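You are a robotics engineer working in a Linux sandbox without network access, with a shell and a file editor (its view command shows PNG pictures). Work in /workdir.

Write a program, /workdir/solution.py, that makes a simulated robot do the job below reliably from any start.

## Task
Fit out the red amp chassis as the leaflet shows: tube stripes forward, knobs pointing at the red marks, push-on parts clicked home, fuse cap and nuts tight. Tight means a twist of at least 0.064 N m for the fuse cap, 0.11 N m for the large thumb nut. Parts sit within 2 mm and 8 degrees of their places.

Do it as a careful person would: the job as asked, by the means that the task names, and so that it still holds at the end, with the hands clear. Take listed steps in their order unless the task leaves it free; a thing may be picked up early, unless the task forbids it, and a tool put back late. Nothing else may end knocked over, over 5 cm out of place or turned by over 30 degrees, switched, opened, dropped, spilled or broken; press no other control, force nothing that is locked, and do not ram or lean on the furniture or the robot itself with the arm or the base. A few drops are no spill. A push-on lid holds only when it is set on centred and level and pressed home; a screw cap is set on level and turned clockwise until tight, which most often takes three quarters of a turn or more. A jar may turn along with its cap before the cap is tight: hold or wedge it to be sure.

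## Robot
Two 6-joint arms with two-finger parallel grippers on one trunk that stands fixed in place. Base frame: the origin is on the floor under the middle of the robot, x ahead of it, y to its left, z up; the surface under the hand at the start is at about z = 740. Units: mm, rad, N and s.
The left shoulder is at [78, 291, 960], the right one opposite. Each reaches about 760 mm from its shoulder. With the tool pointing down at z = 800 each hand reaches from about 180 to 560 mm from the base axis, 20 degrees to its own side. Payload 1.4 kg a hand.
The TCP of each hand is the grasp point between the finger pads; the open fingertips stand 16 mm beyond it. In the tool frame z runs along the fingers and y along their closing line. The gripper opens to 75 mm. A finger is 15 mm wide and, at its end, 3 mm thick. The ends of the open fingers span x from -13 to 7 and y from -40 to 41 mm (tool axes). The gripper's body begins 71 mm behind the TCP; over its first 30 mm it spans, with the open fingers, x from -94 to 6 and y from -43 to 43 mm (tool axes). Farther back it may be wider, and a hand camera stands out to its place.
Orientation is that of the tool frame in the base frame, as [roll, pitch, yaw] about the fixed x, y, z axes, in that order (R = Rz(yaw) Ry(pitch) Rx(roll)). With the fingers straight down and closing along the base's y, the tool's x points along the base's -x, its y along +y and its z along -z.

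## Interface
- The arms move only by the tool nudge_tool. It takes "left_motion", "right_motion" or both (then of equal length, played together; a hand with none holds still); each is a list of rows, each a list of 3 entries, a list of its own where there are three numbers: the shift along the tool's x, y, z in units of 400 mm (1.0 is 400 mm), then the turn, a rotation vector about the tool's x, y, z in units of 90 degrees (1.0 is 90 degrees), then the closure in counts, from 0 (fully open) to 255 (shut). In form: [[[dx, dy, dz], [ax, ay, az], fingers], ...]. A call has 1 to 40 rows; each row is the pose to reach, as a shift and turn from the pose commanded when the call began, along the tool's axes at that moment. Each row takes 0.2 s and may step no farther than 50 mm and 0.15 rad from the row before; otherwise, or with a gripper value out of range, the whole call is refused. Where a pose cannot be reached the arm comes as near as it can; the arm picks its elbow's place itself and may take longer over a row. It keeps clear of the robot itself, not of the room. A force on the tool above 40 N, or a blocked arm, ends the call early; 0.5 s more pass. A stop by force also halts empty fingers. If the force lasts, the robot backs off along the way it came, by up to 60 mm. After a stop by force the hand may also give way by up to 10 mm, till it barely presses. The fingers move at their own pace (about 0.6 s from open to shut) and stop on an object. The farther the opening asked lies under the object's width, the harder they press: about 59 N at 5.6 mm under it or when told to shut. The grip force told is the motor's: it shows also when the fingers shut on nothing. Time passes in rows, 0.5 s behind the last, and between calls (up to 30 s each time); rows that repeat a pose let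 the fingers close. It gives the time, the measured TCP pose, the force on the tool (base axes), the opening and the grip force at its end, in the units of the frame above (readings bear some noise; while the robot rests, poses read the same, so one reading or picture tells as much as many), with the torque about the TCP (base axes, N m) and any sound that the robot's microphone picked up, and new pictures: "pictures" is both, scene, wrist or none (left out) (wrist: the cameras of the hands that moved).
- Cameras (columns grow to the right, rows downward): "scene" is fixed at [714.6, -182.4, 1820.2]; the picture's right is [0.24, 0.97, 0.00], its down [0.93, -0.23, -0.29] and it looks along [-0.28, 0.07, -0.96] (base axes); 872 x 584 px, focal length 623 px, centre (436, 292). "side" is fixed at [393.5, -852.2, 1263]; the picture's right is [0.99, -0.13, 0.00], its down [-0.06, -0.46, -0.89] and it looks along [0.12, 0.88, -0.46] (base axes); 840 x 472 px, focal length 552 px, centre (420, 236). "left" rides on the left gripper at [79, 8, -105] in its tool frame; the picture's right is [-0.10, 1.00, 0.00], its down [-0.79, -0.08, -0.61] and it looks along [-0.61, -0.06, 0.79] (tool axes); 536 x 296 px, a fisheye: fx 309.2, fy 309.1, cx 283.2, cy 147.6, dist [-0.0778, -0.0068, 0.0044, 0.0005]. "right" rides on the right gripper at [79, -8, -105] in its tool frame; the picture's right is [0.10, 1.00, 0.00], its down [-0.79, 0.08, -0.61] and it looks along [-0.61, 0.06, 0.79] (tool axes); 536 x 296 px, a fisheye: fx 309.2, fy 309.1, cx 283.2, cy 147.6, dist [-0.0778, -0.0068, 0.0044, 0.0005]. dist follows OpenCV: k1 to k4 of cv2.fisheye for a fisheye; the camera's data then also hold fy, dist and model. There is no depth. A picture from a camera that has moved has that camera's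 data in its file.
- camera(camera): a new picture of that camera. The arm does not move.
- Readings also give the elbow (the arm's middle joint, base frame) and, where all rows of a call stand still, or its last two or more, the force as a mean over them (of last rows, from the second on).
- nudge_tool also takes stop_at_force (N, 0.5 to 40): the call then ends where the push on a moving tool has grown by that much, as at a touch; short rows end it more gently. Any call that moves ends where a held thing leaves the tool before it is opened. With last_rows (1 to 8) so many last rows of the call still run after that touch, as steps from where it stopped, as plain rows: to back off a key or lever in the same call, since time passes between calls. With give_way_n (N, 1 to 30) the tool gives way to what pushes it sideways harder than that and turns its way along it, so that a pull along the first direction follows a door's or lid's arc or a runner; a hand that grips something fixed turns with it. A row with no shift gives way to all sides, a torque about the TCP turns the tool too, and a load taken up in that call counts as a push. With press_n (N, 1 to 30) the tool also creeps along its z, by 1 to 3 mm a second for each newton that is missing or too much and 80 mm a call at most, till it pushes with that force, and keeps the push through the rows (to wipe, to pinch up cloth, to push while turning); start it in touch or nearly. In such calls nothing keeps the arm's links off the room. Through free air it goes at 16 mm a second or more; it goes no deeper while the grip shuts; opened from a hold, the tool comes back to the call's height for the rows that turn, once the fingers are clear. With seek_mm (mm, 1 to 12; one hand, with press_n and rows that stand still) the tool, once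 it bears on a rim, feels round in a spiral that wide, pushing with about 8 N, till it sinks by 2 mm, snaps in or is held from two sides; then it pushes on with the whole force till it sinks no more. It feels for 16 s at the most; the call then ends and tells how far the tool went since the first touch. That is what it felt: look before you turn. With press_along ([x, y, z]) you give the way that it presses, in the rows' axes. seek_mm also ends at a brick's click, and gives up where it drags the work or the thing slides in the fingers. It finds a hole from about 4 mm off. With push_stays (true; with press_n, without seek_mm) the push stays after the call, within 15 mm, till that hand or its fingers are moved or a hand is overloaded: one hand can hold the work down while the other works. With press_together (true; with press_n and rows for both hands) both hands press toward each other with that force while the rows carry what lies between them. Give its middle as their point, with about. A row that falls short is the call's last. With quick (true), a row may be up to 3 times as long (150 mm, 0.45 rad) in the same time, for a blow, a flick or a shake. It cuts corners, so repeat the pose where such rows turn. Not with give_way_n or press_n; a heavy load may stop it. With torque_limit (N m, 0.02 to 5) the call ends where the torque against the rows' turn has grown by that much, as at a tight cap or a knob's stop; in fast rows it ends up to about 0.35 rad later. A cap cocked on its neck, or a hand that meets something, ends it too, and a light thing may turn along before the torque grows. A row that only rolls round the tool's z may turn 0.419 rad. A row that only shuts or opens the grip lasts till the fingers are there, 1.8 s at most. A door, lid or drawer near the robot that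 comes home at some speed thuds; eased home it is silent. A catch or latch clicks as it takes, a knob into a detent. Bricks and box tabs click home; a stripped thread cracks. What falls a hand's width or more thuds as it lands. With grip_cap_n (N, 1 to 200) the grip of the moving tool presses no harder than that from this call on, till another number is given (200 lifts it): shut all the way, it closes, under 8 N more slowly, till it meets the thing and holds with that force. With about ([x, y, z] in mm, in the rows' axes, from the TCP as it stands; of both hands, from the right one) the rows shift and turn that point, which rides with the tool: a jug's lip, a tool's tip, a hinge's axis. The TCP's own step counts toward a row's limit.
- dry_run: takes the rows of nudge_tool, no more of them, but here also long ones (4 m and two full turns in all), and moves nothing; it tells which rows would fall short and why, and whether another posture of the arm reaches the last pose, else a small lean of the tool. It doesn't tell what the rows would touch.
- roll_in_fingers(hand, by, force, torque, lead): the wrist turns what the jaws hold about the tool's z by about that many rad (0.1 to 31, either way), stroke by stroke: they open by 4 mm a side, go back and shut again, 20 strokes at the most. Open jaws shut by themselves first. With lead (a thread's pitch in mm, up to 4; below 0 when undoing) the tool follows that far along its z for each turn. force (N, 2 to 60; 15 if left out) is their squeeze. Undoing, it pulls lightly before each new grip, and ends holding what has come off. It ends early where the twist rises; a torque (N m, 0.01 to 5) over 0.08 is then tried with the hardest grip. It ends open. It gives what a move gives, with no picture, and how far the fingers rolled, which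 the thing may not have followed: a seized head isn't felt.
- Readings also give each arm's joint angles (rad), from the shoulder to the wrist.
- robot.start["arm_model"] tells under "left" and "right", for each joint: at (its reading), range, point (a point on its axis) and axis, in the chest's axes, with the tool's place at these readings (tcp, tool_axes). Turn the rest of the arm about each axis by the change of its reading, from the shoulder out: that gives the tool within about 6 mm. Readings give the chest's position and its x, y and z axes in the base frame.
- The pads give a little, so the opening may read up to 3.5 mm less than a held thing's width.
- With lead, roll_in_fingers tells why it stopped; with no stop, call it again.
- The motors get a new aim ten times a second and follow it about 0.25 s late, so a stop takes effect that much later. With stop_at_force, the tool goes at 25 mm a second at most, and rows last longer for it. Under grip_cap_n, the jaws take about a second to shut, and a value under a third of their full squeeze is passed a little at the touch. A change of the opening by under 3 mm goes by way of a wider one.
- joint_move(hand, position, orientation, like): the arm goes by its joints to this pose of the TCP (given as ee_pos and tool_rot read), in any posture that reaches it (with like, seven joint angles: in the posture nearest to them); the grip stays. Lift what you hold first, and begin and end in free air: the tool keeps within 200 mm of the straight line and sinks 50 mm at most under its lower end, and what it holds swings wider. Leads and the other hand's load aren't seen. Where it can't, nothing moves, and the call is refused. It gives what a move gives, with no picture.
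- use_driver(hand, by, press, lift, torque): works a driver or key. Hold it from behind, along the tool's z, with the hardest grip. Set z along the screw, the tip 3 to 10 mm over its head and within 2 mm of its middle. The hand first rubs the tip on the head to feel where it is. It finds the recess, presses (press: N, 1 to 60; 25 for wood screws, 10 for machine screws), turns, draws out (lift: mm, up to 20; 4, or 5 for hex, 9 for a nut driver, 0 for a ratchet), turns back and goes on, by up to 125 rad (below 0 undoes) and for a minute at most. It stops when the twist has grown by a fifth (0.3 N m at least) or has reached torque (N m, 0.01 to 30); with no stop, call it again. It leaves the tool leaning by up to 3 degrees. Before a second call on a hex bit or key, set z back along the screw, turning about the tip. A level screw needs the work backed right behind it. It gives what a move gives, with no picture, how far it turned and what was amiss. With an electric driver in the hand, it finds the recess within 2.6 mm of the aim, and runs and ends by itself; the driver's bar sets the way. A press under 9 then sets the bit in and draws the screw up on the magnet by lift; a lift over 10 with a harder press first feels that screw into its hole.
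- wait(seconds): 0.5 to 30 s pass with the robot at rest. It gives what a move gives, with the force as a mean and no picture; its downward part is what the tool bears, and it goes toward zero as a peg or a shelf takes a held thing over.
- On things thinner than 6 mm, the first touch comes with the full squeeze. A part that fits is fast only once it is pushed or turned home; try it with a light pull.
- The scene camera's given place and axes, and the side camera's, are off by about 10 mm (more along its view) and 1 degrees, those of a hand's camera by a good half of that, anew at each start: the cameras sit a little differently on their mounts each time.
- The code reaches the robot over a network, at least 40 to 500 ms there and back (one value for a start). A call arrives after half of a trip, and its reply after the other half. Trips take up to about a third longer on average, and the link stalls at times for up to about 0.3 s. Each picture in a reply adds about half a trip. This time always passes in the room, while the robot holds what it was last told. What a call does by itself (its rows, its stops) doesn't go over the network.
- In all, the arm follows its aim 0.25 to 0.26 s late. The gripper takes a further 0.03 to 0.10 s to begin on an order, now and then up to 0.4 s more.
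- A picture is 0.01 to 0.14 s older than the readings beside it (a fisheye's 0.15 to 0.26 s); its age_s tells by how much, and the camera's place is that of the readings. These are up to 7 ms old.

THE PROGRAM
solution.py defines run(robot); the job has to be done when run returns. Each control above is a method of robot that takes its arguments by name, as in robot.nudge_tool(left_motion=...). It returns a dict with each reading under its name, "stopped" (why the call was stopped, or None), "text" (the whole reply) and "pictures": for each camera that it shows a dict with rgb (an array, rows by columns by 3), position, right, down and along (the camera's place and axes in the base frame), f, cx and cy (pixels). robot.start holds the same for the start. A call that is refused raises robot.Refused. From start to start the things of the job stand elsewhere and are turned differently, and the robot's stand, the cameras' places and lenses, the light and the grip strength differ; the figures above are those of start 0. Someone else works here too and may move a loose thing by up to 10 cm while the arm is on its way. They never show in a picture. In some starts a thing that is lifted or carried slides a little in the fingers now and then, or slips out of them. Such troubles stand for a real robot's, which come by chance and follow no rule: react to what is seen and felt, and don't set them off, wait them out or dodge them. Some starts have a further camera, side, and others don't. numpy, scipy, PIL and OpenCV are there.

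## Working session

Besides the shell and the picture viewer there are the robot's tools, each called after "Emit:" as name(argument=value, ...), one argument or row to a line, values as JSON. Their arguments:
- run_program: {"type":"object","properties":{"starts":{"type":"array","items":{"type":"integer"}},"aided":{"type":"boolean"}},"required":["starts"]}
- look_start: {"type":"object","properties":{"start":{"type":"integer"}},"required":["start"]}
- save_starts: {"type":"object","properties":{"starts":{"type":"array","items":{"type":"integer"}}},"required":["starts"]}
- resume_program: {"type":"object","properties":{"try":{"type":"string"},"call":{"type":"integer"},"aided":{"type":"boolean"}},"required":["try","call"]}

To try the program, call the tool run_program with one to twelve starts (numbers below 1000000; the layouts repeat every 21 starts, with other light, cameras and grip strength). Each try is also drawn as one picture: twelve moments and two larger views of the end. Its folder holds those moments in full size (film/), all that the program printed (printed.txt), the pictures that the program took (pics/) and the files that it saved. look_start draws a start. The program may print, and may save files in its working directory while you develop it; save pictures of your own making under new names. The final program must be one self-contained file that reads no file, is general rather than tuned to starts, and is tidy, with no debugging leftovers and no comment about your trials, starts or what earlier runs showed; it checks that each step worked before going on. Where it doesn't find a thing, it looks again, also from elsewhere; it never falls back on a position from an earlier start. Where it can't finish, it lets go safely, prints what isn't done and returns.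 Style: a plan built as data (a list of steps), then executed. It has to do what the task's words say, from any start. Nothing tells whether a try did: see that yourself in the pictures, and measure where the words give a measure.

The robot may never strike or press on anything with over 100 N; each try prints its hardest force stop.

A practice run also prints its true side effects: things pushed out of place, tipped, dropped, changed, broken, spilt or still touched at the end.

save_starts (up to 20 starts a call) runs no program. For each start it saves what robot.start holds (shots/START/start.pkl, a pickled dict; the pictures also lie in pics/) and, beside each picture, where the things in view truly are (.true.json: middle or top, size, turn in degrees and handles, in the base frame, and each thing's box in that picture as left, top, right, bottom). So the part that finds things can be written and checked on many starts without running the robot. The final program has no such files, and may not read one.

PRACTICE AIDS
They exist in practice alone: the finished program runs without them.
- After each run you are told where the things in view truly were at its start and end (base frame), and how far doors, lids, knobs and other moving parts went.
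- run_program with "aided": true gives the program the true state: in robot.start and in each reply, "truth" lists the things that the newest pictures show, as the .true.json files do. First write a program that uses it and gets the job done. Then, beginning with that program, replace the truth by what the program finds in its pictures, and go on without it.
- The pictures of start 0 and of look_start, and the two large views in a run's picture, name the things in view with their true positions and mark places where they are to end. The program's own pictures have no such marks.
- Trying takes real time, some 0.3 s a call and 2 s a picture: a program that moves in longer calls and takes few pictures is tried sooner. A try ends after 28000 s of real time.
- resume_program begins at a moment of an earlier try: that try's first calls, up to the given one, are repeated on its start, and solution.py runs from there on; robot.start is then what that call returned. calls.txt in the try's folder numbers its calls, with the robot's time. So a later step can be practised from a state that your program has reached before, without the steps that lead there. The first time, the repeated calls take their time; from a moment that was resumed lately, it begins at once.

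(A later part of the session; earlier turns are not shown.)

```bash
cd /workdir && cat src/p8*
```

```text
# ---------------------------------------------------------------- looking

# Views for the left arm, mirrored for the right: the place looked at, its distance, the hand's yaw and pitch.
CHASSIS_VIEWS = [((-50, 90, DECK), 320, 0, 10), ((-50, 60, DECK), 290, -70, 15), ((-50, 60, DECK), 270, -30, 30),
                 ((-40, 200, DECK), 300, 40, 10)]
VIEWS = grid((140, 170, 205, 245, 285, 330), np.arange(-150, 151, 15), np.arange(-30, 51, 10), (.12, .28))
PARK = np.array([1.3, -.1, 1.8, 1.3, 0, 0])
DRIFT = spread((0, 0, .02), (.06, .06, 0))
CLEAR = 1.6              # times its least score, and a part shows clearly
OVER_ALL_PARTS = BOARD + RECTIFIER.height + 15


def sight(cameras, points):
    """How well each hand camera's pose shows each point, beside the open fingers."""
    x, y, z = np.moveaxis(np.float32(carry(inverse(cameras), points)), -1, 0)
    across, down = np.abs(x) / np.maximum(z, 1), y / np.maximum(z, 1)
    behind_fingers = (across < .6) & (down > np.where(across > .15, -.14, .2))
    return ((across < 1) & (np.abs(down) < .44) & ~behind_fingers) * np.minimum(270 ** 2 / (x * x + y * y + z * z), 1)


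class Lookout:
    """Moves the cameras and keeps the world up to date."""

    def __init__(self, robot, kinds):
        self.robot, self.world, self.kinds = robot, World(), kinds
        self.arms = [Arm(robot, hand, self.world) for hand in SIDE]
        self.planner = Planner(self.world, self.arms)
        self.rng = np.random.default_rng(0)
        self.busy = None

    def go(self, arm, target, opening=None):
        """Take an arm to a pose or to joint angles by a clear way, after parking the other one. The fingers narrow first, or widen last."""
        if self.busy not in (None, arm):
            self.park()
        self.busy, arm.local = arm, np.eye(4)
        q = arm.solve(target) if target.ndim == 2 else target
        if arm.leeway(q) < -.01:
            raise Blocked("out of reach")
        if opening and opening < arm.opening - 1:
            arm.open_to(opening)
        path = self.planner.route(arm, q)
        arm.bias = np.zeros(6)
        arm.follow(path, 30 if arm.part else 40)
        if opening and opening > arm.opening + 1.5:
            arm.open_to(opening)

    def park(self):
        if self.busy:
            self.go(self.busy, PARK * (self.busy.side, 1, 1, 1, 1, 1))
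            self.busy = None

    def overview(self, first=False):
        """A picture of the scene camera, fitted to the board and the chassis."""
        world, picture = self.world, Picture(self.robot.camera(camera="scene")["pictures"]["scene"])
        if first:
            world.chassis.pose = shift(490)
            slide_roughly([picture], world.chassis, 220, 8, 8)
            board = Body(world.board.shape, world.chassis.pose, None)
            slide_roughly([picture], board, 120, 6, 5)
            self.scene_pose = inverse(board.pose) @ picture.told
            world.chassis.pose = inverse(board.pose) @ world.chassis.pose
        picture.assume(self.scene_pose, spread(1.5, 15))
        counts = adjust(picture, [world.chassis, world.board], (8, 6, 4, 3, 2, 2), world.hidden)
        if first and any(good < .3 * count for count, good in counts):
            raise Trouble("the chassis and its board are not clear in the picture")
        self.scene_pose = picture.pose
        return picture

    def begin(self):
        """Park both arms, find the bench and the easel, learn each arm's errors, and find the parts."""
        world = self.world
        for arm in self.arms:
            arm.synchronise()
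            arm.follow(np.linspace(arm.aim, PARK * (arm.side, 1, 1, 1, 1, 1), 30))
        pictures = [self.overview(first=True)]
        world.chassis.cov = world.chassis.cov + spread((0, 0, .4), (2, 2, 0))
        yaw = turn(Z, heading(pictures[0].pose @ inverse(pictures[0].told)))
        world.base = world.trunk.pose = shift(*(pictures[0].pose - yaw @ pictures[0].told)[:2, 3]) @ yaw
        for arm in self.arms:
            pictures += self.calibrate(arm)
            if arm is self.arms[0]:
                world.easel.pose = shift(230)
                slide_roughly([pictures[0], pictures[1], pictures[-1]], world.easel, 170, 26, 7)
                world.others = [world.easel]
            self.explore(arm, bench_tiles(), pictures)
        self.sort_out(pictures, bench_tiles())

    def calibrate(self, arm):
        """Pictures of the chassis from several sides, from which the arm learns its errors."""
        pictures = []
        for count, (place, distance, yaw, pitch) in enumerate(2 * CHASSIS_VIEWS):
            if count >= len(CHASSIS_VIEWS) and len(arm.sightings) >= 3:
                break
            poses = self.viewpoints(arm, np.multiply(place, (1, arm.side, 1)))
            misfit = np.abs((VIEWS - (distance, yaw * arm.side + 20 * (count > 3), pitch, .12)) / (40, 25, 15, .1)).sum(1)
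            self.go_to_best(arm, poses, np.where(self.usable(arm, poses, 25 if len(arm.sightings) > 2 else 60), -misfit, -NEVER))
            if arm.mount_found or arm.find_mount():
                pictures.append(self.look(arm))
        if len(arm.sightings) < 3:
            raise Lost(f"the {arm.hand} camera does not make out the chassis")
        return pictures

    def viewpoints(self, arm, place):
        """For each of VIEWS, the tool pose from which the camera sees a place, just clear of the fingers."""
        distance, yaw, pitch, lower = VIEWS.T
        spots = carry(arm.mount, distance[:, None] * unit(np.c_[0 * lower, -lower, 1 + 0 * lower]))
        return pointing(np.transpose(place), yaw * DEG, pitch * DEG) @ shift(*-spots.T)

    def usable(self, arm, poses, room=18):
        """Which poses are within reach and have room for the open hand."""
        usable = arm.leeway(arm.solve(arm.local @ poses)) > .04
        usable[usable] = self.world.solids().clearance(poses[usable], hand_balls(OPEN, OPEN), room + 1) > room
        return usable

    def go_to_best(self, arm, poses, merit):
        """Go to the best of some poses to which there is a way, and open the hand."""
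        merit = merit - np.abs(arm.solve(poses) - arm.aim).max(1) / 4
        for best in np.argsort(-merit)[:6]:
            try:
                if merit[best] > -NEVER / 2:
                    return self.go(arm, poses[best], OPEN)
            except Blocked:
                continue
        raise Blocked("no place to look from")

    def explore(self, arm, tiles, pictures, most=9):
        """Add pictures till they show the open squares of the bench on this arm's side from several sides."""
        cells = tiles + np.outer(floor_under(tiles) + 10, (0, 0, 1))
        solids = self.world.solids([self.world.floor, *(part for part in self.world.parts if not part.fitted)])
        cells = cells[(solids.distance(cells) > 0) & (cells[:, Y] * arm.side > -TILE)]
        if not len(cells):
            return
        poses = self.viewpoints(arm, self.rng.choice(cells, len(VIEWS)))
        fingers = carry(poses, hand_balls(OPEN, OPEN)[::6, :3])
        poses = self.rng.permutation(poses[self.usable(arm, poses, 25) & (fingers[..., Z].min(1) > OVER_ALL_PARTS)])[:300]

        def shown(cameras):
            quality = sight(cameras, cells)
            for row, camera in zip(quality, cameras):
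                row[row > 0] *= ~solids.block(cells[row > 0], camera[:3, 3])
            return quality, unit(np.float32(cameras[:, None, :3, 3] - cells))

        offers, directions = shown(poses @ arm.mount)
        fresh = [picture for picture in pictures if picture.fisheye]
        for count in range(most):
            for picture in fresh:
                [quality], [direction] = shown(picture.pose[None])
                offers *= 1 - quality * (.6 + .35 * np.exp(10 * ((directions * direction).sum(-1) - 1)))
            gains = offers.sum(1)
            if count and gains.max(initial=0) < min(4, .12 * len(cells)) or not len(gains):
                return
            self.go_to_best(arm, poses, gains * 4 / gains.max())
            fresh = [self.look(arm)]
            pictures += fresh

    def missing(self):
        return list((Counter([*self.kinds, DISH]) - Counter(part.shape for part in self.world.parts)).elements())

    def loose(self, kind):
        """The loose parts of a kind, the easiest to take first."""
        parts = [part for part in self.world.parts if part.shape is kind and not part.fitted]
        return sorted(parts, key=self.planner.effort) if len(parts) > 1 else parts

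    def sort_out(self, pictures, tiles, leaning=False):
        """Find anew the loose parts on some squares of the bench, and any that are missing. Gives what is left to explain."""
        world = self.world
        former = [part for part in world.parts if not part.fitted and length(tiles[:, :2] - part.middle[:2]).min() < TILE * .7]
        world.parts = [part for part in world.parts if part not in former]
        scans = [Scan(picture, world, world.parts) for picture in pictures]
        self.take_in(find_parts(scans, self.missing(), tiles, former, leaning), former)
        return scans

    def take_in(self, found, former):
        for part in found:
            for other in former:
                if other.shape is part.shape:
                    part.succeed(other)
        self.world.parts += found

    def search(self, kind, centre, tried):
        """Look over the bench again, all of it or round a place. Gives what may be parts of a kind, but none where one was tried."""
        tiles, pictures = bench_tiles(centre, 125), []
        if self.busy:
            self.rise(self.busy, OVER_ALL_PARTS - self.busy.pose()[Z, 3])
        for arm in sorted(self.arms, key=lambda arm: arm is not self.busy):
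            self.explore(arm, tiles, pictures)
        self.park()
        scans = self.sort_out([*pictures, self.overview()], tiles, True)
        suspects = self.loose(kind) + find_parts(scans, [kind] * (1 if centre is not None else 4), tiles, [], True, .35)
        refuted = [part for part in suspects if any(length(part.middle - place) < 12 for place in tried)]
        self.world.parts = [part for part in self.world.parts if part not in refuted]
        return [part for part in suspects if part not in refuted]

    def rise(self, arm, height):
        """Take the hand straight up, as far as it can."""
        path = arm.line(arm.pose(), shift(z=max(height, 0)) @ arm.pose())
        reached = np.cumprod(arm.leeway(path) > min(0, arm.leeway(path[0])) - .005).sum()
        if height > 0 and reached > 1:
            arm.follow(path[:reached], 12)

    def look(self, arm):
        """A picture from the hand's camera, whose pose is fitted to the board and the chassis."""
        world, picture = self.world, arm.picture()
        chassis, learning = world.chassis, len(arm.sightings) < 3
        if arm.part:
            arm.part.pose = picture.pose @ inverse(arm.mount) @ arm.held
        known = chassis.pose, chassis.cov + DRIFT

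        def register(search):
            chassis.pose, chassis.cov = known
            picture.assume(picture.guess, picture.guess_cov)
            if search == "chassis":
                chassis.cov = spread((1e-3, 1e-3, 2), (5, 5, 1e-2))
                slide_roughly([picture], chassis, 110, 20, 3)
            elif search:
                aim_roughly(picture, [chassis, world.board], *search)
            counts = adjust(picture, [chassis, world.board], (8, 6, 4, 3, 2, 2)[not search:], world.hidden)
            count, good = np.sum(counts, 0)
            return good - .35 * count, counts, (picture.pose, picture.cov, chassis.pose, chassis.cov)

        tries = [register((9, 6) if learning else None)]
        (count, good), (others, more) = tries[0][1]
        if good + more < .5 * (count + others) and not learning:
            tries.append(register((1.5, 1.5)))
            if count > 80 and max(counts[0][1] for _, counts, _ in tries) < .35 * count:
                tries.append(register("chassis"))
                tries = tries[:2 + (tries[2][1][0][1] > max(.55 * tries[2][1][0][0], 60))]
        merit, _, result = max(tries, key=lambda entry: entry[0])
        if merit > (30 if learning else 2):
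            picture.pose, picture.cov, chassis.pose, chassis.cov = result
            arm.learn(picture)
        else:
            picture.assume(picture.guess, picture.guess_cov)
            chassis.pose, chassis.cov = known
        arm.anchor(picture)
        return picture

    def look_closely(self, arm, part, earlier):
        """A near picture of a part, from another side than the earlier ones and, if possible, facing its marks."""
        poses = self.viewpoints(arm, part.middle)
        eyes = (poses @ arm.mount)[:, :3, 3]
        views = unit(eyes - part.middle)
        merit = -VIEWS[:, 0] / 70 - np.maximum(part.shape.extent / 2 / VIEWS[:, 0] + VIEWS[:, 3] - .46, 0) * 15
        merit += self.rng.normal(size=len(merit)) / 10 - ((np.arcsin(views[:, Z]) / DEG - 47) / 22) ** 2
        if earlier:
            cosines = views @ unit(np.array([picture.pose[:3, 3] for picture in earlier]) - part.middle).T
            merit += 3 * np.minimum(np.arccos(np.minimum(cosines.max(1), 1)), 1.05)
        if len(part.odds) > 1 and part.within(7) < .9:
            merit += 4 * mark_places(part, eyes)[1] @ part.chances
        best = np.flatnonzero(self.usable(arm, poses))
        best = best[np.argsort(-merit[best])][:150]
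        solids, hull = self.world.solids([part]), carry(part.pose, part.shape.hull[::len(part.shape.hull) // 30 + 1])
        hull[:, Z] = np.maximum(hull[:, Z], floor_under(hull) + 2)
        self.go_to_best(arm, poses[best], merit[best] - [6 * solids.block(hull, eye).mean() for eye in eyes[best]])
        return self.look(arm)

    def inspect(self, part, pictures=()):
        """Measure a loose part from near by. Gives it as it was found, or nothing if it is not there."""
        world, kind, pictures, centre = self.world, part.shape, list(pictures), part.middle
        arm = min(self.arms, key=lambda arm: length(arm.root()[:3, 3] - centre) - 60 * (arm is self.busy))
        world.parts += [part] * (part not in world.parts)
        near = [other for other in world.parts if length(other.middle - centre) < 45 and not other.fitted and other.shape is not DISH]
        for count in (2, 3):
            while len(pictures) < count:
                pictures.append(self.look_closely(arm, part, pictures))
            rest = [other for other in world.parts if other not in near]
            found = find_parts([Scan(picture, world, rest, centre) for picture in pictures], [other.shape for other in near],
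                               bench_tiles(centre, 32), near, count > 2)
            same = min((other for other in found if other.shape is kind), key=lambda other: length(other.middle - centre), default=None)
            if same and same.score > CLEAR * kind.least and length(same.middle - centre) < 15:
                break
        world.parts = rest
        self.take_in([other for other in found if other is same or other.score > other.shape.least], near)
        if not same:
            return None
        same.pose = levelled(kind, same.pose)
        refine(same, pictures, world, resting_spread(same, 3, 2, .8))
        for _ in range(2):
            if not same.known and same.score > kind.least:
                pictures.append(self.look_closely(arm, same, pictures))
                refine(same, pictures[-1:], world, same.cov)
        return same

    def find(self, kind, favourite=None, pictures=()):
        """A loose part of this kind, freshly measured; one that does not show clearly only if searching brings up no better."""
        world, tried, doubtful = self.world, [], []
        suspects = [favourite] * (favourite in world.parts) if favourite else self.loose(kind)[:1]
        centre = next((part.middle for part in [favourite, *suspects] if part and part.score > CLEAR * kind.least), None)
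        for trust in (CLEAR, 1.25, 1, .8, .6)[centre is None and not suspects:]:
            for suspect in suspects:
                try:
                    part = self.inspect(suspect, pictures if suspect is favourite else ())
                except Blocked:
                    part = suspect
                    part.score = min(part.score, .9 * kind.least)
                if part and part.score > CLEAR * kind.least:
                    return part
                tried.append((part or suspect).middle)
                doubtful += [part] * bool(part)
                world.parts = [other for other in world.parts if other is not part]
            best = max(doubtful, key=lambda part: part.score, default=None)
            if best and best.score > trust * kind.least:
                world.parts.append(best)
                return best
            suspects, centre = self.search(kind, centre, tried), None
        raise Lost(f"cannot find a {kind.name}")
```

```bash
cd /workdir && cat src/p7*
```

```text
# ---------------------------------------------------------------- finding the parts

COARSE, FINE = 0, 1
WOOD_OVER_BOARD = np.float32([.54, .39, .11])
TINT_BINS = np.array([(-1.8, .15, 22), (-1.5, .05, 52), (-.5, .07, 38)])
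BENCH = (-256, 256), (-544, 544)
TILE, CELL = 32, 4
SCALE = 1.1


def tinted(tones):
    red, green, blue = np.moveaxis(tones, -1, 0)
    return np.stack([(red + green + blue) / 3, red - green, green - blue], -1)


def solid_corners(solid):
    x, y, z, half_x, half_y, radius, half_z = solid
    rim = radius * spokes(10)[:, :2] if radius else grid(np.linspace(-half_x, half_x, 4), np.linspace(-half_y, half_y, 4))
    return np.vstack([np.c_[rim, np.full(len(rim), way * half_z)] for way in (-1, 1)]) + (x, y, z)


def footprint(picture, bodies, margin=1, above=-np.inf):
    """The pixels that some bodies cover, or those of their solids that reach above a height."""
    mask = np.zeros(picture.rgb.shape[:2], np.uint8)
    for body in bodies:
        seen = inverse(picture.pose) @ body.pose
        for solid in body.shape.solids:
            if body.pose[Z, 3] + solid[2] + solid[6] < above:
                continue
            corners = carry(seen, solid_corners(solid))
            corners = corners[corners[:, Z] > 10]
            if len(corners) > 2:
                cv2.fillConvexPoly(mask, cv2.convexHull(np.round(picture.project(corners)).astype(np.int32)), 1)
    return cv2.dilate(mask, np.ones((2 * margin + 1,) * 2, np.uint8)) > 0


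class Scan:
    """For every pixel of a picture, how much it speaks for an edge in each of 8 directions and for each material."""

    def __init__(self, picture, world, known=(), focus=None):
        """Known parts and the fixtures do not count; with a focus, only where they stand before that place."""
        if focus is not None:
            picture = picture.shrunk(min(1, SCALE * length(focus - picture.pose[:3, 3]) / picture.focal))
        self.picture, self.bodies = picture, [world.board, world.chassis, *known]
        height, width = picture.rgb.shape[:2]
        rough = grid(np.arange(-1, height / 4 + 1), np.arange(-1, width / 4 + 1))[:, ::-1] * 4 + 1.5

        def enlarged(values):
            values = values.reshape(-1, int(np.ceil(width / 4)) + 2, values.shape[-1]).astype(np.float32)
            return cv2.resize(values, None, fx=4, fy=4)[4:height + 4, 4:width + 4]

        floor = enlarged(picture.hits(rough, BOARD))
        board = on_board(floor)
        wood = ~board & (np.abs(floor[..., X]) < 250) & (np.abs(floor[..., Y]) < 600)
        visible = (picture.covered == 0) & ~footprint(picture, [world.board], 5, above=800)
        unknown = visible & ~footprint(picture, [world.chassis, *world.others, *known], 2)
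        bare = unknown & ~footprint(picture, [world.board])
        tints = self.tints(board & bare, wood & bare)
        materials = self.material_layers(tints, [board & bare, wood & bare, ~board & (picture.covered == 0)], 2 - 2 * board - wood)
        if focus is not None:
            eye = picture.pose[:3, 3]
            points = eye + picture.rays(rough) * (length(focus - eye) - 10)
            unknown = visible & (enlarged(Solids([world.chassis, *world.others, *known]).block(points, eye)[:, None]) < .1)
            unknown &= ~footprint(picture, [part for part in known if Solids([part]).distance([focus]) < 40], 2)
        wooden = (tints[..., 1] > .22) & (tints[..., 2] > .3)
        unknown &= ~(footprint(picture, [world.board], 2) & (cv2.dilate(np.uint8(wooden), np.ones((5, 5))) > 0))
        leads = (tints[..., 1] > 1) | (tints[..., 1:] < -.2).all(-1)
        unknown &= ~(wood & (cv2.dilate(np.uint8(leads), np.ones((5, 5))) > 0))
        layers = self.edge_layers(unknown) + materials
        disc = cv2.getStructuringElement(cv2.MORPH_ELLIPSE, (5, 5) if picture.fisheye else (3, 3))
        self.maps = np.zeros((2, len(layers), height, width), np.int8)
        for k, layer in enumerate(layers):
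            for level, spreaded in ((COARSE, cv2.dilate(layer, disc) if k < 8 else layer), (FINE, layer)):
                chance = .12 + cv2.blur(spreaded, (21, 21)) if k < 8 else 0
                self.maps[level, k] = np.clip(spreaded - chance, -1, 1) * 100
        seam = cv2.morphologyEx(np.uint8(board | (floor[..., X] < TABLE_EDGE)), cv2.MORPH_GRADIENT, disc) > 0
        self.maps[:, :, seam] = np.minimum(self.maps[:, :, seam], 10)
        self.maps *= unknown

    def edge_layers(self, unknown):
        across, down = (cv2.Sobel(self.picture.sharp, -1, *order) / 8 for order in ((1, 0), (0, 1)))
        xx, yy, xy = (across * across).sum(-1), (down * down).sum(-1), (across * down).sum(-1)
        strength = np.sqrt(xx + yy)
        noise = np.percentile(strength[unknown], 30) if unknown.any() else 1
        ridge = (strength / (cv2.dilate(strength, np.ones((3, 3))) + .008 + noise)) ** 2
        doubled = np.arctan2(-2 * xy, yy - xx)
        return [(ridge * np.maximum(np.cos(doubled - np.float32(k * np.pi / 4)), 0) ** 2).astype(np.float32) for k in range(8)]

    def tints(self, board, wood):
        floor = np.vstack([self.picture.sharp[board], self.picture.sharp[wood] - WOOD_OVER_BOARD, tone([COLOURS["board"]])])
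        return tinted(self.picture.sharp - np.median(floor, 0))

    def material_layers(self, tints, samples, grounds):
        """How much likelier each pixel is for each material than for its ground: the board, the table or what lies beyond."""
        first, step, count = TINT_BINS.T
        shape = tuple(count.astype(int))
        bins = np.ravel_multi_index(np.moveaxis(((tints - first) / step).astype(int), -1, 0), shape, mode="clip")
        usual = np.array([gaussian_filter(np.bincount(bins[region], minlength=np.prod(shape)).reshape(shape) * 1., .8).ravel()
                          for region in samples])
        usual[1] += 300 * usual[2] / (usual[2].sum() + 1)
        usual = usual / (usual.sum(1, keepdims=True) + 1) + 1e-5
        centres, layers = (grid(*map(np.arange, shape)) + .5) * step + first, []

        def density(mean, deviation):
            return np.exp(-(((centres - mean) / deviation) ** 2).sum(-1) / 2) * np.prod(step / deviation) / 15.75

        for name, (mean, deviation) in MATERIALS.items():
            means = mean + np.outer((0, 1, 1), tinted(WOOD_OVER_BOARD))[:, None] * MIRRORING.get(name, 0)
            likely = density(means, deviation)
            likely = .8 * likely + .2 * density(*HIGHLIGHT) if name in MIRRORING else likely
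            layers.append((np.minimum(np.log(.35 + .65 * likely / usual), 2) / 2).astype(np.float32)[grounds, bins])
        light = self.picture.sharp.mean(-1)
        return layers + [np.minimum(2.6 * cv2.morphologyEx(light, cv2.MORPH_TOPHAT, np.ones((5, 5))) - .3, 1)]

    def explain(self, body):
        """Let the pixels of a body count no longer."""
        self.maps[:, :, footprint(self.picture, [body])] = 0
        self.bodies = [*self.bodies, body]

    def score(self, kind, poses, offsets, level):
        """The evidence for a kind of part at each pose, moved by each offset."""
        picture, count = self.picture, 56 + 90 * (kind is GUARD)
        middles = carry(poses, [kind.middle])
        local = carry(inverse(picture.pose), middles[:, 0])
        centres = picture.project(local)
        scores = np.zeros((len(poses), offsets.shape[-2]), np.float32)
        near = np.flatnonzero((np.abs(centres - picture.size / 2) < picture.size / 2 + 15).all(-1) & (local[:, Z] > 40)
                              & ((length(local) < 520) | (not picture.fisheye)))
        if not len(near):
            return scores
        seen = (inverse(picture.pose) @ poses[near]).astype(np.float32)
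        points, directions, sizes, materials = kind.features(inverse(seen)[:, :3, 3])
        scale = np.minimum(picture.focal / length(local[near]), 1.6)[:, None]
        weights = np.cumsum(sizes * np.where(materials == EDGE, scale / 4, scale ** 2 / 50) + 1e-6, 1)
        rows = np.arange(len(near))[:, None]
        chosen = np.searchsorted((weights / weights[:, -1:] + rows).ravel(), (np.arange(count) + .5) / count + rows) - rows * len(materials)
        points, directions, materials = carry(seen, points[rows, chosen]), directions[rows, chosen], materials[chosen]
        pixels = picture.project(points)
        ahead = picture.project(points + directions @ np.swapaxes(seen[:, :3, :3], 1, 2)) - pixels
        layers = np.where(materials == EDGE, np.round(np.arctan2(ahead[..., 1], ahead[..., 0]) * 8 / np.pi).astype(int) % 8,
                          8 + materials)
        _, height, width = self.maps[level].shape
        index = (layers * height * width + np.round(pixels).astype(int) @ (1, width)).astype(np.int32)
        index[((pixels < 0) | (pixels > picture.size - 1)).any(-1)] = 2 ** 30
        moves = picture.pixels(middles[near] + np.broadcast_to(offsets, scores.shape + (3,))[near]) - centres[near, None]
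        moves = (np.round(moves).astype(int) @ (1, width)).astype(np.int32)
        self.maps[level, -1, -1, -1] = 0
        values = self.maps[level].take(index[:, :, None] + moves[:, None], mode="clip")
        scores[near] = values.sum(1, dtype=np.int16) * weights[:, -1:] / (100 * count)
        return scores


def total_score(scans, kind, poses, offsets=np.zeros((1, 3)), level=FINE):
    offsets = np.broadcast_to(offsets, (len(poses),) + offsets.shape[-2:])
    return np.vstack([sum(scan.score(kind, poses[k:k + 400], offsets[k:k + 400], level) for scan in scans)
                      for k in range(0, len(poses), 400)])


def attitudes(kind, leaning):
    """The ways in which a part may stand or lie, or a small one lean, with its middle at the origin."""
    poses = [framed(axes, (0, 0, 0)) for axes in Rotation.random(400, 0).as_matrix() if leaning and kind.extent < 35 and abs(axes[Z, Z]) < .98]
    for tilt in {*kind.tilts, *kind.rolls}:
        if tilt % 180 == 0:
            headings, spins = [0], np.arange(0, 360, (5 if kind is GUARD else 20) if kind.block else 360)
        else:
            headings, spins = np.arange(0, 360, 15 if kind.height > 50 else 30), kind.rolls.get(tilt, [0])
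        poses += [turn(Z, angle * DEG) @ turn(Y, tilt * DEG) @ turn(Z, spin * DEG) for angle in headings for spin in spins]
    return np.array(poses) @ shift(*-kind.middle)


def bench_tiles(centre=None, radius=None):
    """The middles of the squares of the bench, or of those round a place."""
    tiles = grid(*(np.arange(low, high, TILE) + TILE / 2 for low, high in BENCH), [0])
    return tiles if centre is None else tiles[length(tiles[:, :2] - centre[:2]) < radius + TILE / 2]


def promise(scans, tiles):
    """For each material, how strongly the pictures agree on it somewhere over each square."""
    cells = tiles[:, None] + grid(*[np.arange(-14, 15, 4)] * 2, [8, 18, 30])
    cells[..., Z] += floor_under(cells)
    total = np.zeros((len(MATERIALS),) + cells.shape[:2], np.float32)
    for scan in scans:
        picture = scan.picture
        local = carry(inverse(picture.pose), cells)
        pixels = picture.project(local)
        seen = picture.shows(pixels) & (local[..., Z] > 40) & ((length(local) < 520) | (not picture.fisheye))
        columns, rows = np.round(pixels[seen]).astype(int).T
        for k, layer in enumerate(scan.maps[FINE, 8:-1]):
            total[k, seen] += cv2.blur(layer.astype(np.float32), (5, 5) if picture.fisheye else (3, 3))[rows, columns]
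    return total.max(-1)


def polish(scans, kind, poses, rng):
    """Better poses near the given ones, and their scores. Only long parts and toppled knobs may lean."""
    rows, tilts = np.arange(len(poses)), poses[:, Z, Z]
    level_ones = (np.abs(tilts) > .99) | (kind.height < 50 and kind is not KNOB)
    for level, swing, step in ((COARSE, 8, 2.5), (COARSE, 6, 1.5), (FINE, 4, 1.2), (FINE, 2.5, .8), (FINE, 1.5, .7)):
        turns = rng.normal(size=(len(poses), 12, 6)) * swing * DEG * (1, 1, 1, 0, 0, 0) * np.clip(60 / kind.extent, .3, 2)
        turns[:, 0] = turns[level_ones, :, :2] = 0
        middles = shift(*carry(poses, [kind.middle])[:, 0].T)[:, None]
        trials = put_down(kind, about(middles, twist(turns)) @ poses[:, None])
        offsets = grid(*[np.arange(-2, 3) * step] * 2, [0])
        scores = total_score(scans, kind, trials.reshape(-1, 4, 4), offsets, level).reshape(len(poses), 12, -1)
        scores = (scores - NEVER * (np.abs(trials[..., Z, Z] - tilts[:, None]) > .3)[..., None]).reshape(len(poses), -1)
        trial, offset = np.divmod(scores.argmax(1), len(offsets))
        poses = shift(*offsets[offset].T) @ trials[rows, trial]
    return poses, scores.max(1)


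def plausibility(kind, poses, bodies):
    """How much the evidence for each pose counts: less if it is toppled, and nothing inside something else."""
    middles, solids = carry(poses, [kind.middle])[:, 0], Solids(bodies)
    inside = np.minimum(solids.distance(middles - (0, 0, 4)), solids.distance(middles + (0, 0, 5))) < -1
    return np.where(upright(poses), 1, kind.toppled) * (in_holder(kind, poses) | ~inside)


def candidates(scans, kind, ways, tiles, seeds, rng, count):
    """The likeliest poses of a kind of part on some squares of the bench, and their scores."""
    tiles = tiles + np.outer(floor_under(tiles), (0, 0, 1))
    ways = shift(z=kind.holders[2] * (kind is GUARD) - carry(ways, kind.hull)[..., Z].min(1)) @ ways
    poses = (shift(*tiles.T)[:, None] @ ways).reshape(-1, 4, 4)
    offsets = np.zeros((len(tiles), 1, 3)) + grid(*[np.arange(-TILE / 2, TILE / 2, CELL) + CELL / 2] * 2, [0])
    offsets[..., Z] = floor_under(tiles[:, None] + offsets) - tiles[:, None, Z]
    offsets = np.repeat(offsets, len(ways), 0)
    scores = total_score(scans, kind, poses, offsets, COARSE)
    poses = shift(*offsets[np.arange(len(poses)), scores.argmax(1)].T) @ poses
    scores, middles, chosen = scores.max(1) * plausibility(kind, poses, scans[0].bodies), carry(poses, [kind.middle])[:, 0], []
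    for _ in range(count):
        best = scores.argmax()
        chosen.append(best)
        apart = length(middles - middles[best])
        alike = (poses[:, :3, Z] @ poses[best, :3, Z] > .7) & ((poses[:, :3, X] @ poses[best, :3, X] > .5) | (not kind.block))
        scores[(apart < kind.height / 4 + 10) & alike] = -NEVER
        scores[apart < 25] *= .85
    seeds = [*seeds, put_down(kind, shift(*middles[chosen[0]]))]
    return polish(scans, kind, np.array([*poses[chosen], *seeds]), rng)


def find_parts(scans, wanted, tiles, guesses, leaning, strictness=.6):
    """Explain the pictures by the wanted kinds of part, the clearest first; places where parts were guessed go first."""
    wanted, found, rng = list(wanted), [], np.random.default_rng(0)

    def merit(kind, poses, scores):
        places = np.array([guess.middle for guess in guesses if guess.shape is kind] + [(0, 0, 0)])
        apart = length(carry(poses, [kind.middle]) - places).min(1)
        return scores * plausibility(kind, poses, scans[0].bodies) * (1 + .4 * np.exp(-(apart / 9) ** 2))

    for lap in range(1, 5):
        pool, promises = {}, promise(scans, tiles)
        for kind in dict.fromkeys(wanted):
            order = np.argsort(-promises[kind.materials].max(0))[:int(6 + kind.extent // 15) * (1 + wanted.count(kind)) * lap]
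            seeds = [guess.pose for guess in guesses if guess.shape is kind]
            seeds += [put_down(kind, shift(*place)) for place in kind.holders[0] if length(tiles[:, :2] - place).min() < TILE]
            pool[kind] = candidates(scans, kind, attitudes(kind, leaning or lap == 2), tiles[order], seeds, rng, 4 + 3 * wanted.count(kind))
        fresh = {kind: scores.copy() for kind, (_, scores) in pool.items()}
        before = len(found)
        while pool:
            merits = {kind: merit(kind, *pool[kind]) for kind in pool}
            kind = max(merits, key=lambda kind: merits[kind].max())
            best = merits[kind].argmax()
            pose, score = pool[kind][0][best], pool[kind][1][best]
            if min(score, 2 * merits[kind][best]) < strictness * kind.least or score < .5 * fresh[kind][best]:
                del pool[kind]
                continue
            found.append(Part(kind, pose, None, score))
            wanted.remove(kind)
            for scan in scans:
                scan.explain(found[-1])
            pool = {kind: (poses, total_score(scans, kind, poses)[:, 0]) for kind, (poses, _) in pool.items() if kind in wanted}
        if not wanted or len(found) == before and (lap > 2 or len(tiles) < 20):
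            break
    return found


def resting_spread(part, sway, slide, sink):
    """The covariance of a resting part's pose that may be off by sway degrees, by slide mm sideways and by sink mm in height."""
    lean = .2 if abs(part.pose[Z, Z]) > .999 or levelled(part.shape, part.pose) is not part.pose else .7 * sway
    return recast(spread((lean, lean, sway), (slide, slide, sink)), inverse(part.pose) @ shift(*part.middle))


def best_near(scans, kind, pose, cov):
    """The pose that the scans speak for most, given an expected one and its covariance, and its score."""
    rng, root = np.random.default_rng(0), np.linalg.cholesky(cov)
    draws = np.vstack([np.zeros(6), rng.normal(size=(700, 6))])
    for level, scatter in (COARSE, .5), (COARSE, .3), (FINE, .15), (FINE, 0):
        poses = pose @ twist(draws @ root.T)
        scores = total_score(scans, kind, poses, level=level)[:, 0]
        order = np.argsort((draws ** 2).sum(1) * kind.least / 20 - scores)[:8]
        draws = np.vstack([draws[order], np.repeat(draws[order], 30, 0) + scatter * rng.normal(size=(240, 6))])
    return poses[order[0]], scores[order[0]]


def refine(part, pictures, world, cov):
    """Fit a part's pose to its edges, and read its marks."""
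    part.cov, evidence = cov, 0
    for picture in map(copy.copy, pictures):
        picture.assume(picture.pose, picture.cov + spread(.05, .2))
        adjust(picture, [part], (4, 3, 2, 2), world.hidden)
    for picture in map(copy.copy, pictures if len(part.odds) > 1 else []):
        picture.assume(picture.pose, spread(.05, .7))
        adjust(picture, [Body(part.shape, part.pose, spread(1e-3, 1e-2))], (3, 2, 2))
        evidence = evidence + mark_evidence(part, picture, world)
    part.weigh(evidence)


def mark_places(part, eyes):
    """For each variant, points on a tube's stripe or round a shield's hole and beside them, and how well each eye would see them."""
    kind, poses = part.shape, part.pose @ part.shape.variants
    if kind.hole:
        points, normal = np.array([(kind.hole + out) * spokes(12) + (0, 0, kind.height) for out in (-1.8, 1.8, 5)]), poses[:, :3, Z]
    else:
        low, high, radius = kind.stripe
        points = np.array([[(-radius * np.cos(angle), radius * np.sin(angle), z) for z in np.linspace(low + 2, high - 2, 12)]
                           for angle in np.array([0, -2.9, 2.9]) / radius])
        normal = -poses[:, :3, X]
    points = carry(poses[:, None], points)
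    views = unit(eyes[..., None, :] - points[:, 0].mean(1))
    clarity = np.clip(((views * normal).sum(-1) - (.25 if kind.hole else .45)) / .3, 0, 1)
    return points, clarity * np.clip(views[..., Z] / .4, .3 if kind is PREAMP else 1, 1)


def mark_evidence(part, picture, world):
    """For each variant of a part's pose, the log odds that the picture gives it."""
    eye = picture.pose[:3, 3]
    points, clarity = mark_places(part, eye)
    pixels = picture.pixels(points)
    seen = picture.shows(pixels).all(1) & (clarity > 0)[:, None]
    seen[seen] = ~world.hidden(points[:, 0][seen], eye, part)
    colour, share, full, lowest = part.shape.marking
    mark, beside, other = np.moveaxis(sample(picture.sharp, pixels) @ np.float32(colour), 1, 0)
    contrast = np.abs(mark - beside) - np.abs(other - beside) if part.shape.hole else mark - np.maximum(beside, other)
    contrast = np.sort(np.where(seen, contrast, np.inf), 1)[np.arange(len(seen)), (seen.sum(1) * share).astype(int)]
    contrast = np.nan_to_num(contrast, posinf=0) / full
    return clarity * (seen.mean(1) > .4) * np.clip(lowest + (6 - lowest) * contrast, lowest, 6 + np.maximum(contrast, 0))
```

```bash
cd /workdir && sed -n 60,288p src/p3*
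```

```text
    parts = [straight((x, -355, BOARD), (x, 355, BOARD), (way, 0, 0), "mat", "wood", 15) for x, way in ((-210, 1), (110, -1))]
    parts += [straight((-205, side * 360, BOARD), (105, side * 360, BOARD), (0, -side, 0), "mat", "wood", 12) for side in (1, -1)]
    solids = [box(15, 290, -700, -470, TABLE, 850), box(15, 290, 490, 720, TABLE, 850),
              post(*FUSE_STAND, 8.5, BOARD, 761), post(*JEWEL_RING, 9, BOARD, 758)]
    solids += [post(*place, 2.5, BOARD, 754) for place in NUT_PINS]
    solids += [box(-197, -137, side * 51, side * 60, BOARD, 761) for side in (1, -1)]
    for places, outer, inner, top in ((BIG_RINGS, 18.9, 10, 765.9), (SMALL_RINGS, 13.8, 6.7, 759.6)):
        for place in places:
            parts += [circle((*place, top), inner, "hole", "ring", 12), circle((*place, top), outer, "ring", "bark", 12)]
            solids.append(post(*place, outer, BOARD, top))
    return Fixture(np.vstack(parts), solids)


def easel_shape():
    """The leaflet on its stand, with the origin under the middle of its lower edge."""
    lean = shift(z=TABLE + 2) @ turn(Y, 29.5 * DEG)
    parts = []
    for corners, inside, outside, step in (([(208, 298), (208, 0), (-208, 0), (-208, 298)], "paper", "wood", 30),
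                                           ([(-184, 36), (-184, 83), (-62, 83), (-62, 36)], "red", "paper", 12),
                                           ([(62, 70), (88, 38), (-22, 17), (-42, 58)], "red", "paper", 12),
                                           ([(184, 236), (192, 218), (112, 197), (102, 222)], "red", "paper", 12)):
        corners = carry(lean, [(0, y, up) for y, up in corners])
        parts += [straight(start, end, np.cross(unit(end - start), lean[:3, X]), inside, outside, step)
                  for start, end in zip(corners, corners[1:])]
    solids = [box(up * np.tan(29.5 * DEG) - 4, 190, -214, 214, TABLE + up, TABLE + up + 22) for up in range(0, 260, 22)]
    return Fixture(np.vstack(parts), solids)


# Mean and deviation of brightness against the floor, of redness and of yellowness, all as logarithms.
MATERIALS = dict(black=((-1.05, .1, .14), (.36, .06, .1)), glass=((-.11, .035, .1), (.19, .035, .05)),
                 silver=((-.12, .07, .09), (.22, .055, .09)), brown=((-.5, .42, .38), (.28, .1, .13)),
                 green=((-.26, -.58, .62), (.23, .3, .18)), brass=((-.1, .25, .82), (.5, .08, .22)),
                 white=((.25, .08, .13), (.3, .05, .08)), moss=((-.5, -.24, .29), (.25, .08, .08)),
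                 chrome=((-.25, .05, .08), (.55, .06, .1)))
MIRRORING, HIGHLIGHT = dict(silver=.6, chrome=.5), ((.65, .08, .12), (.3, .05, .08))
TELLING = dict(green=3.5, line=4)
EDGE = -1


def patches(points, normal, area, material):
    """Features that are pieces of a surface: place, normal, area, material."""
    points = np.atleast_2d(points)
    return np.column_stack([points, np.broadcast_to(normal, points.shape), np.full(len(points), area * TELLING.get(material, 1)),
                            np.full(len(points), [*MATERIALS, "line"].index(material))])


def creases(corners, step):
    """Features along a line through corners: place, tangent, length, EDGE."""
    pieces = []
    for start, end in zip(corners, corners[1:]):
        samples = straight(start, end, 0, step=step)
        pieces += [(*row[:6], length(np.subtract(end, start)) / len(samples), EDGE) for row in samples]
    return np.array(pieces)


@dataclass
class Grip:
    """A way to hold a part; angles are in degrees."""
    band: tuple                   # between which heights
    width: float
    spins: tuple = None           # at which turns about the part's axis, if not at all
    slants: tuple = (0, 130)      # between which angles to the part's axis


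@dataclass(eq=False)
class Kind:
    """A kind of part: a turned profile and perhaps a straight-sided block."""
    name: str
    profile: list             # from the bottom: z, radius, material from there on
    rims: list                # z and radius of the circles that show as edges
    grips: list
    tilts: tuple              # the tilts at which it comes to rest; the second is the one to lay it down at
    depths: tuple             # how far beyond the TCP it may be held
    asides: tuple = (0,)      # how far from its axis it may be held
    block: tuple = None       # corners (anticlockwise), bottom, top, material
    lines: tuple = ()         # marks on the block's top: start, end, width, colour
    holes: tuple = ()         # in the block's top: y, radius
    stripe: tuple = None      # between which heights it runs, and at which radius
    marking: tuple = (GREY, .25, .7, -3)   # a mark's colour, the share of it that may be faint, its full contrast, the log odds without it
    rolls: dict = field(default_factory=dict)    # at which spins it rests at a tilt, if that matters
    holders: tuple = ([(9e3, 0)], 0, 0)    # their places, within which distance they hold it, how high over the board
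    toppled: float = .95      # how much evidence for any pose but the upright one counts
    squeeze: float = 45
    least: float = 8          # the score under which a find is not believed
    hole: float = 0           # the radius of the hole that tells its closed end from its open one

    def __post_init__(self):
        self.levels, self.radii = np.array([entry[:2] for entry in self.profile], float).T
        self.height, self.radius = self.levels[-1], self.radii.max()
        self.middle = np.array([0, 0, self.height / 2])
        self.keyed = bool(self.stripe or self.block)
        self.variants = turn(Z, np.arange(0, 360, 3 if self.stripe else 360) * DEG)
        if self.hole:
            self.variants = about(shift(*self.middle), turn(Y, (0, np.pi)))
        self.bore = np.interp(np.arange(-1, self.height + 1, .5) + .25, self.levels, self.radii, 0, 0).astype(np.float32)
        step = max(self.height / 24, 2)
        self.solids, wall, fixed = [], [], []
        for (z0, r0, material), (z1, r1, _) in zip(self.profile, self.profile[1:]):
            span = np.hypot(z1 - z0, r1 - r0)
            if z1 > z0 and r0 + r1:
                self.solids.append(post(0, 0, max(r0, r1), z0, z1))
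                count = int(span / step) + 1
                wall += [(z0 + t * (z1 - z0), r0 + t * (r1 - r0), (z1 - z0) / span, (r0 - r1) / span, span / count)
                         for t in (np.arange(count) + .5) / count if material != "pins"]
            if material in MATERIALS:
                count = int(span / step / 2) + 1
                for k, t in enumerate((np.arange(count) + .5) / count):
                    z, r = z0 + t * (z1 - z0), r0 + t * (r1 - r0)
                    out = spokes(int(np.pi * r / step) + 1, k)
                    fixed.append(patches(r * out + (0, 0, z), (out * (z1 - z0) + (0, 0, r0 - r1)) / span,
                                         2 * np.pi * r * span / count / len(out), material))
        for z, r in self.rims:
            rim = circle((0, 0, z), r, count=max(int(2 * np.pi * r / step), 10))
            fixed.append(np.c_[rim[:, :6], np.tile((2 * np.pi * r / len(rim), EDGE), (len(rim), 1))])
        self.wall = np.array(wall, np.float32).reshape(-1, 5)
        self.shoulders = np.zeros((0, 14), np.float32)
        for (z0, r0, _), (z, r, _), (z1, r1, _) in zip(self.profile, self.profile[1:], self.profile[2:]):
            if z0 < z < z1 and r0 > r > r1:
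                rim = circle((0, 0, z), r, count=max(int(2 * np.pi * r / step), 10))
                normals = [-rim[:, INWARD] * rise + (0, 0, fall) for rise, fall in ((z - z0, r0 - r), (z1 - z, r - r1))]
                rim = np.column_stack([rim[:, :6], np.tile((2 * np.pi * r / len(rim), EDGE), (len(rim), 1)), *normals])
                self.shoulders = np.vstack([self.shoulders, rim]).astype(np.float32)
        rings = {*zip(self.levels, self.radii), *map(tuple, self.wall[::2, :2])}
        self.hull = np.vstack([r * spokes(12 if r else 1) + (0, 0, z) for z, r in rings])
        self.marks = np.zeros((0, 13))
        self.fixed = np.vstack(fixed + (self.add_block() if self.block else [])).astype(np.float32)
        self.extent = np.ptp(self.hull, axis=0).max()
        self.materials = np.intersect1d(self.fixed[:, 7], range(len(MATERIALS))).astype(int)

    def add_block(self):
        corners, bottom, top, material = self.block
        ring = np.array(corners + corners[:1], float)
        step = max(np.ptp(ring, axis=0).max() / 40, 2.5)
        self.faces = unit(np.diff(ring, axis=0)[:, ::-1] * (1, -1))
        self.faces = np.c_[self.faces, (self.faces * ring[1:]).sum(1)].astype(np.float32)
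        self.solids.append(box(ring[:, X].min(), ring[:, X].max(), ring[:, Y].min(), ring[:, Y].max(), bottom, top))
        rings = [np.c_[ring, np.full(len(ring), z)] for z in (bottom, top)]
        self.hull = np.vstack([self.hull, *rings])
        features = [creases(line, step) for line in [*rings, *zip(rings[0][1:], rings[1][1:])]]
        for face, start, end in zip(self.faces, ring, ring[1:]):
            middles = straight((*start, (bottom + top) / 2), (*end, (bottom + top) / 2), 0, step=2 * step)[:, POINT]
            area = length(end - start) * (top - bottom) / len(middles)
            features += [patches(middles, (*face[:2], 0), area, material)] if material else []
        marks = [circle((0, y, top), radius, "black", "white", 8) for y, radius in self.holes]
        if self.holes:
            face = grid(np.linspace(-20, 20, 5), np.linspace(-110, 110, 23), [top])
            face = face[(np.abs(face[:, X]) > 17) | ((np.abs(face[:, Y]) > 85) & (face[:, X] != 0))]
            features += [patches(face[k::2], (0, 0, 1), 70, shine) for k, shine in enumerate(("white", "silver"))]
        for start, end, width, colour in self.lines:
            start, end = np.array((*start, top)), np.array((*end, top))
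            marks.append(straight(start, end, np.cross((0, 0, 1), unit(end - start)), colour,
                                  "black" if colour == "white" else "white", 1.5 * step, width))
            features += [] if self.holes else [patches(straight(start, end, 0, step=2)[:, POINT], (0, 0, 1), 8, "line")]
        self.marks = np.vstack([self.marks, *marks])
        return features

    def contains(self, x, y, z):
        """Which points lie clearly inside."""
        inside = np.hypot(x, y) < self.bore[np.clip(2 * z + 2, 0, len(self.bore) - 1).astype(int)] - .6
        if self.block:
            within = (z > self.block[1] + .3) & (z < self.block[2] - .3)
            for face in self.faces:
                within &= x * face[0] + y * face[1] < face[2] - .4
            inside |= within
        return inside

    def features(self, eyes):
        """What each eye sees of it: places, directions, sizes across the line of sight, materials."""
        eyes = eyes.astype(np.float32)[:, None]
        z, r, out, up, span = np.tile(self.wall, (2, 1)).T
        grazing = (r - up * (eyes[..., Z] - z) / out) / (length(eyes[..., :2]) + 1e-3)
        sides = np.repeat(np.float32([1, -1]), len(self.wall))
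        angle = np.arctan2(eyes[..., Y], eyes[..., X]) + sides * np.arccos(np.clip(grazing, -1, 1))
        cos, sin = np.cos(angle), np.sin(angle)
        contour = np.stack(np.broadcast_arrays(r * cos, r * sin, z, -up * cos, -up * sin, out, span * (np.abs(grazing) < 1),
                                               np.float32(EDGE)), -1)
        shoulders, views = np.tile(self.shoulders[:, :8], (len(eyes), 1, 1)), eyes - self.shoulders[:, POINT]
        shoulders[..., 6] *= (views * self.shoulders[:, 8:11]).sum(-1) * (views * self.shoulders[:, 11:]).sum(-1) < 0
        features = np.concatenate([contour, shoulders, np.broadcast_to(self.fixed, (len(eyes),) + self.fixed.shape)], 1)
        points, directions, materials = features[..., :3], features[..., 3:6], features[0, :, 7].astype(int)
        views = unit(eyes - points)
        facing = np.einsum("...k,...k", views, directions)
        sizes = features[..., 6] * np.where(materials == EDGE, np.sqrt(np.maximum(1 - facing ** 2, 0)), np.maximum(facing - .15, 0))
        for distance in (2.5, 7, 14, 25):
            sizes *= ~self.contains(*np.moveaxis(points + distance * views, -1, 0))
        return points, directions, sizes, materials

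    def outline(self, eye):
        points, directions, sizes, materials = self.features(eye[None])
        chosen = (materials == EDGE) & (sizes[0] > .7)
        points, tangents = points[0, chosen], directions[0, chosen]
        samples = edges(points, tangents, unit(np.cross(tangents, eye - points)))
        return np.vstack([samples, self.marks]) if eye[Z] > self.height + 10 else samples


OCTAL_PINS = [(0, 0, "pins"), (0, 9.5, "pins")]
PREAMP = Kind("preamp tube", [(0, 0, "pins"), (0, 6, "pins"), (7, 6, "glass"), (7, 9.5, "glass"), (9, 10.5, "glass"),
                              (44, 10.5, None), (49, 8.5, None), (53, 3, "pins"), (56, 0, None)],
              [(7.5, 10), (43, 10.5)], [Grip((12, 44), 21)], (0, 90, 72), (2, 9), stripe=(14, 40, 10.6), marking=((2, 0, -1), .5, .16, -3), holders=(SMALL_RINGS, 7, 3.2), least=6)
POWER = Kind("power tube", OCTAL_PINS + [(14.5, 9.5, "black"), (14.5, 16, "black"), (35, 16, None), (35, 14.3, "glass"), (72, 14.3, None),
                                         (79, 12, None), (84, 6, None), (85, 0, None)],
             [(14.5, 16), (35, 15.5), (71, 14.3)], [Grip((37, 72), 28.6)], (0, 92, 74, 102), (-4, 5), stripe=(16, 33, 16.2), holders=(BIG_RINGS, 8, 2.4), least=13)
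RECTIFIER = Kind("rectifier", OCTAL_PINS + [(14.5, 9.5, "brown"), (14.5, 16, "brown"), (35.5, 16, None), (35.5, 14.3, "glass"), (50, 17.3, "glass"),
                                            (61, 19.3, "glass"), (68, 19.5, "glass"), (77, 17.5, "glass"), (88, 12.8, None),
                                            (97, 12.8, None), (103, 8, None), (105, 0, None)],
                 [(14.5, 16), (35.5, 15.5)], [Grip((56, 74), 38.5)], (0, 87, 77, 100), (-8, 3), stripe=(16, 34, 16.2), holders=(BIG_RINGS, 8, 2.4), least=15)
SHIELD = Kind("shield", [(0, 0, None), (0, 13.5, "silver"), (66, 13.5, None), (66, 0, None)],
              [(0, 13.3), (66, 13.2), (66, 6)], [Grip((24, 66), 27)], (0, 90), (-2, 7), least=9, hole=6, marking=(GREY, .5, .2, -1.5))
KNOB = Kind("knob", [(0, 0, "black"), (0, 10.5, "black"), (9, 10.5, "black"), (10.5, 7, None), (10.5, 0, None), (20, 0, None)],
            [(0, 10.5)], [Grip((3, 10), 21, (345, 0, 15, 165, 180, 195), (0, 50)), Grip((11, 20), 30, (75, 90, 105, 255, 270, 285), (0, 50)),
                          Grip((0, 14), 30, None, (60, 180))], (0, 110, 29, 180), (7, 10, 13),
            block=([(-13, -5.5), (2, -5.5), (17, -1.3), (17, 1.3), (2, 5.5), (-13, 5.5)], 11, 20, "black"),
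            lines=[((0, 0), (16, 0), 1.8, "white")], rolls={110: (-71, 71), 90: (-52, 52, -125, 125), 74: (180,), 29: (0,)}, toppled=.85)
FUSE = Kind("fuse", [(0, 0, None), (0, 3.1, None), (6.5, 3.1, "white"), (25.5, 3.1, None), (32, 3.1, None), (32, 0, None)],
            [(0, 3.1), (32, 3.1)], [Grip((20, 32), 6.2)], (0, 90), (8, 11, 14), holders=([FUSE_STAND], 6, 0), least=1.3)
JEWEL = Kind("jewel", [(0, 0, "chrome"), (0, 3.5, "chrome"), (7, 3.5, "chrome"), (7, 8.5, "chrome"), (14, 8.5, None), (14, 7, "green"),
                       (17.5, 4.8, "green"), (19, 0, None)],
             [(0, 3.5), (7, 8.5), (14, 8.5), (14, 7)], [Grip((7, 14), 17, None, (0, 180)), Grip((10, 14), 17, None, (0, 180))], (0, 90, 49, 137, 180), (8, 11, 13), holders=([JEWEL_RING], 6, 0), toppled=.85, least=5)
CAP = Kind("fuse cap", [(0, 0, "black"), (0, 9.3, "black"), (23, 9.3, None), (23, 0, None)],
           [(0, 9.3), (23, 9.2)], [Grip((6, 23), 18.6)], (0, 90), (4, 9), toppled=.7)
NUT = Kind("thumb nut", [(0, 0, "brass"), (0, 5.5, "brass"), (4, 5.5, "brass"), (4, 10, "brass"), (11, 10, "brass"),
                         (11, 3, None), (11, 0, None)],
           [(4, 10), (11, 9.8), (11, 2.5)], [Grip((4, 11), 20, None, (0, 180))], (0, 90, 35, 180), (10, 11, 12), holders=(NUT_PINS, 6, 0), toppled=.9)
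GUARD = Kind("guard", [(0, 0, None), (11, 0, None)], [], [Grip((0, 11), 48, (90, 270))], (0,), (8, 11), (-85, -40, 0, 40, 85),
             block=([(-24, -114), (24, -114), (24, 114), (-24, 114)], 0, 11, None), holes=[(-101, 3), (101, 3)],
             lines=[((-15, y), (15, y), 3.6, "black") for y in range(-77, 78, 11)], holders=([(-167, 0)], 45, 12), squeeze=60, least=18)
BALL = [(35 - 25.5 * np.cos(angle), 25.5 * np.sin(angle), "moss") for angle in np.arange(60, 181, 20) * DEG]
DISH = Kind("dish", [(0, 0, None), (22, 0, None)] + BALL, [], [], (0,), (),
            block=([(-32, -32), (32, -32), (32, 32), (-32, 32)], 0, 23, None))
```

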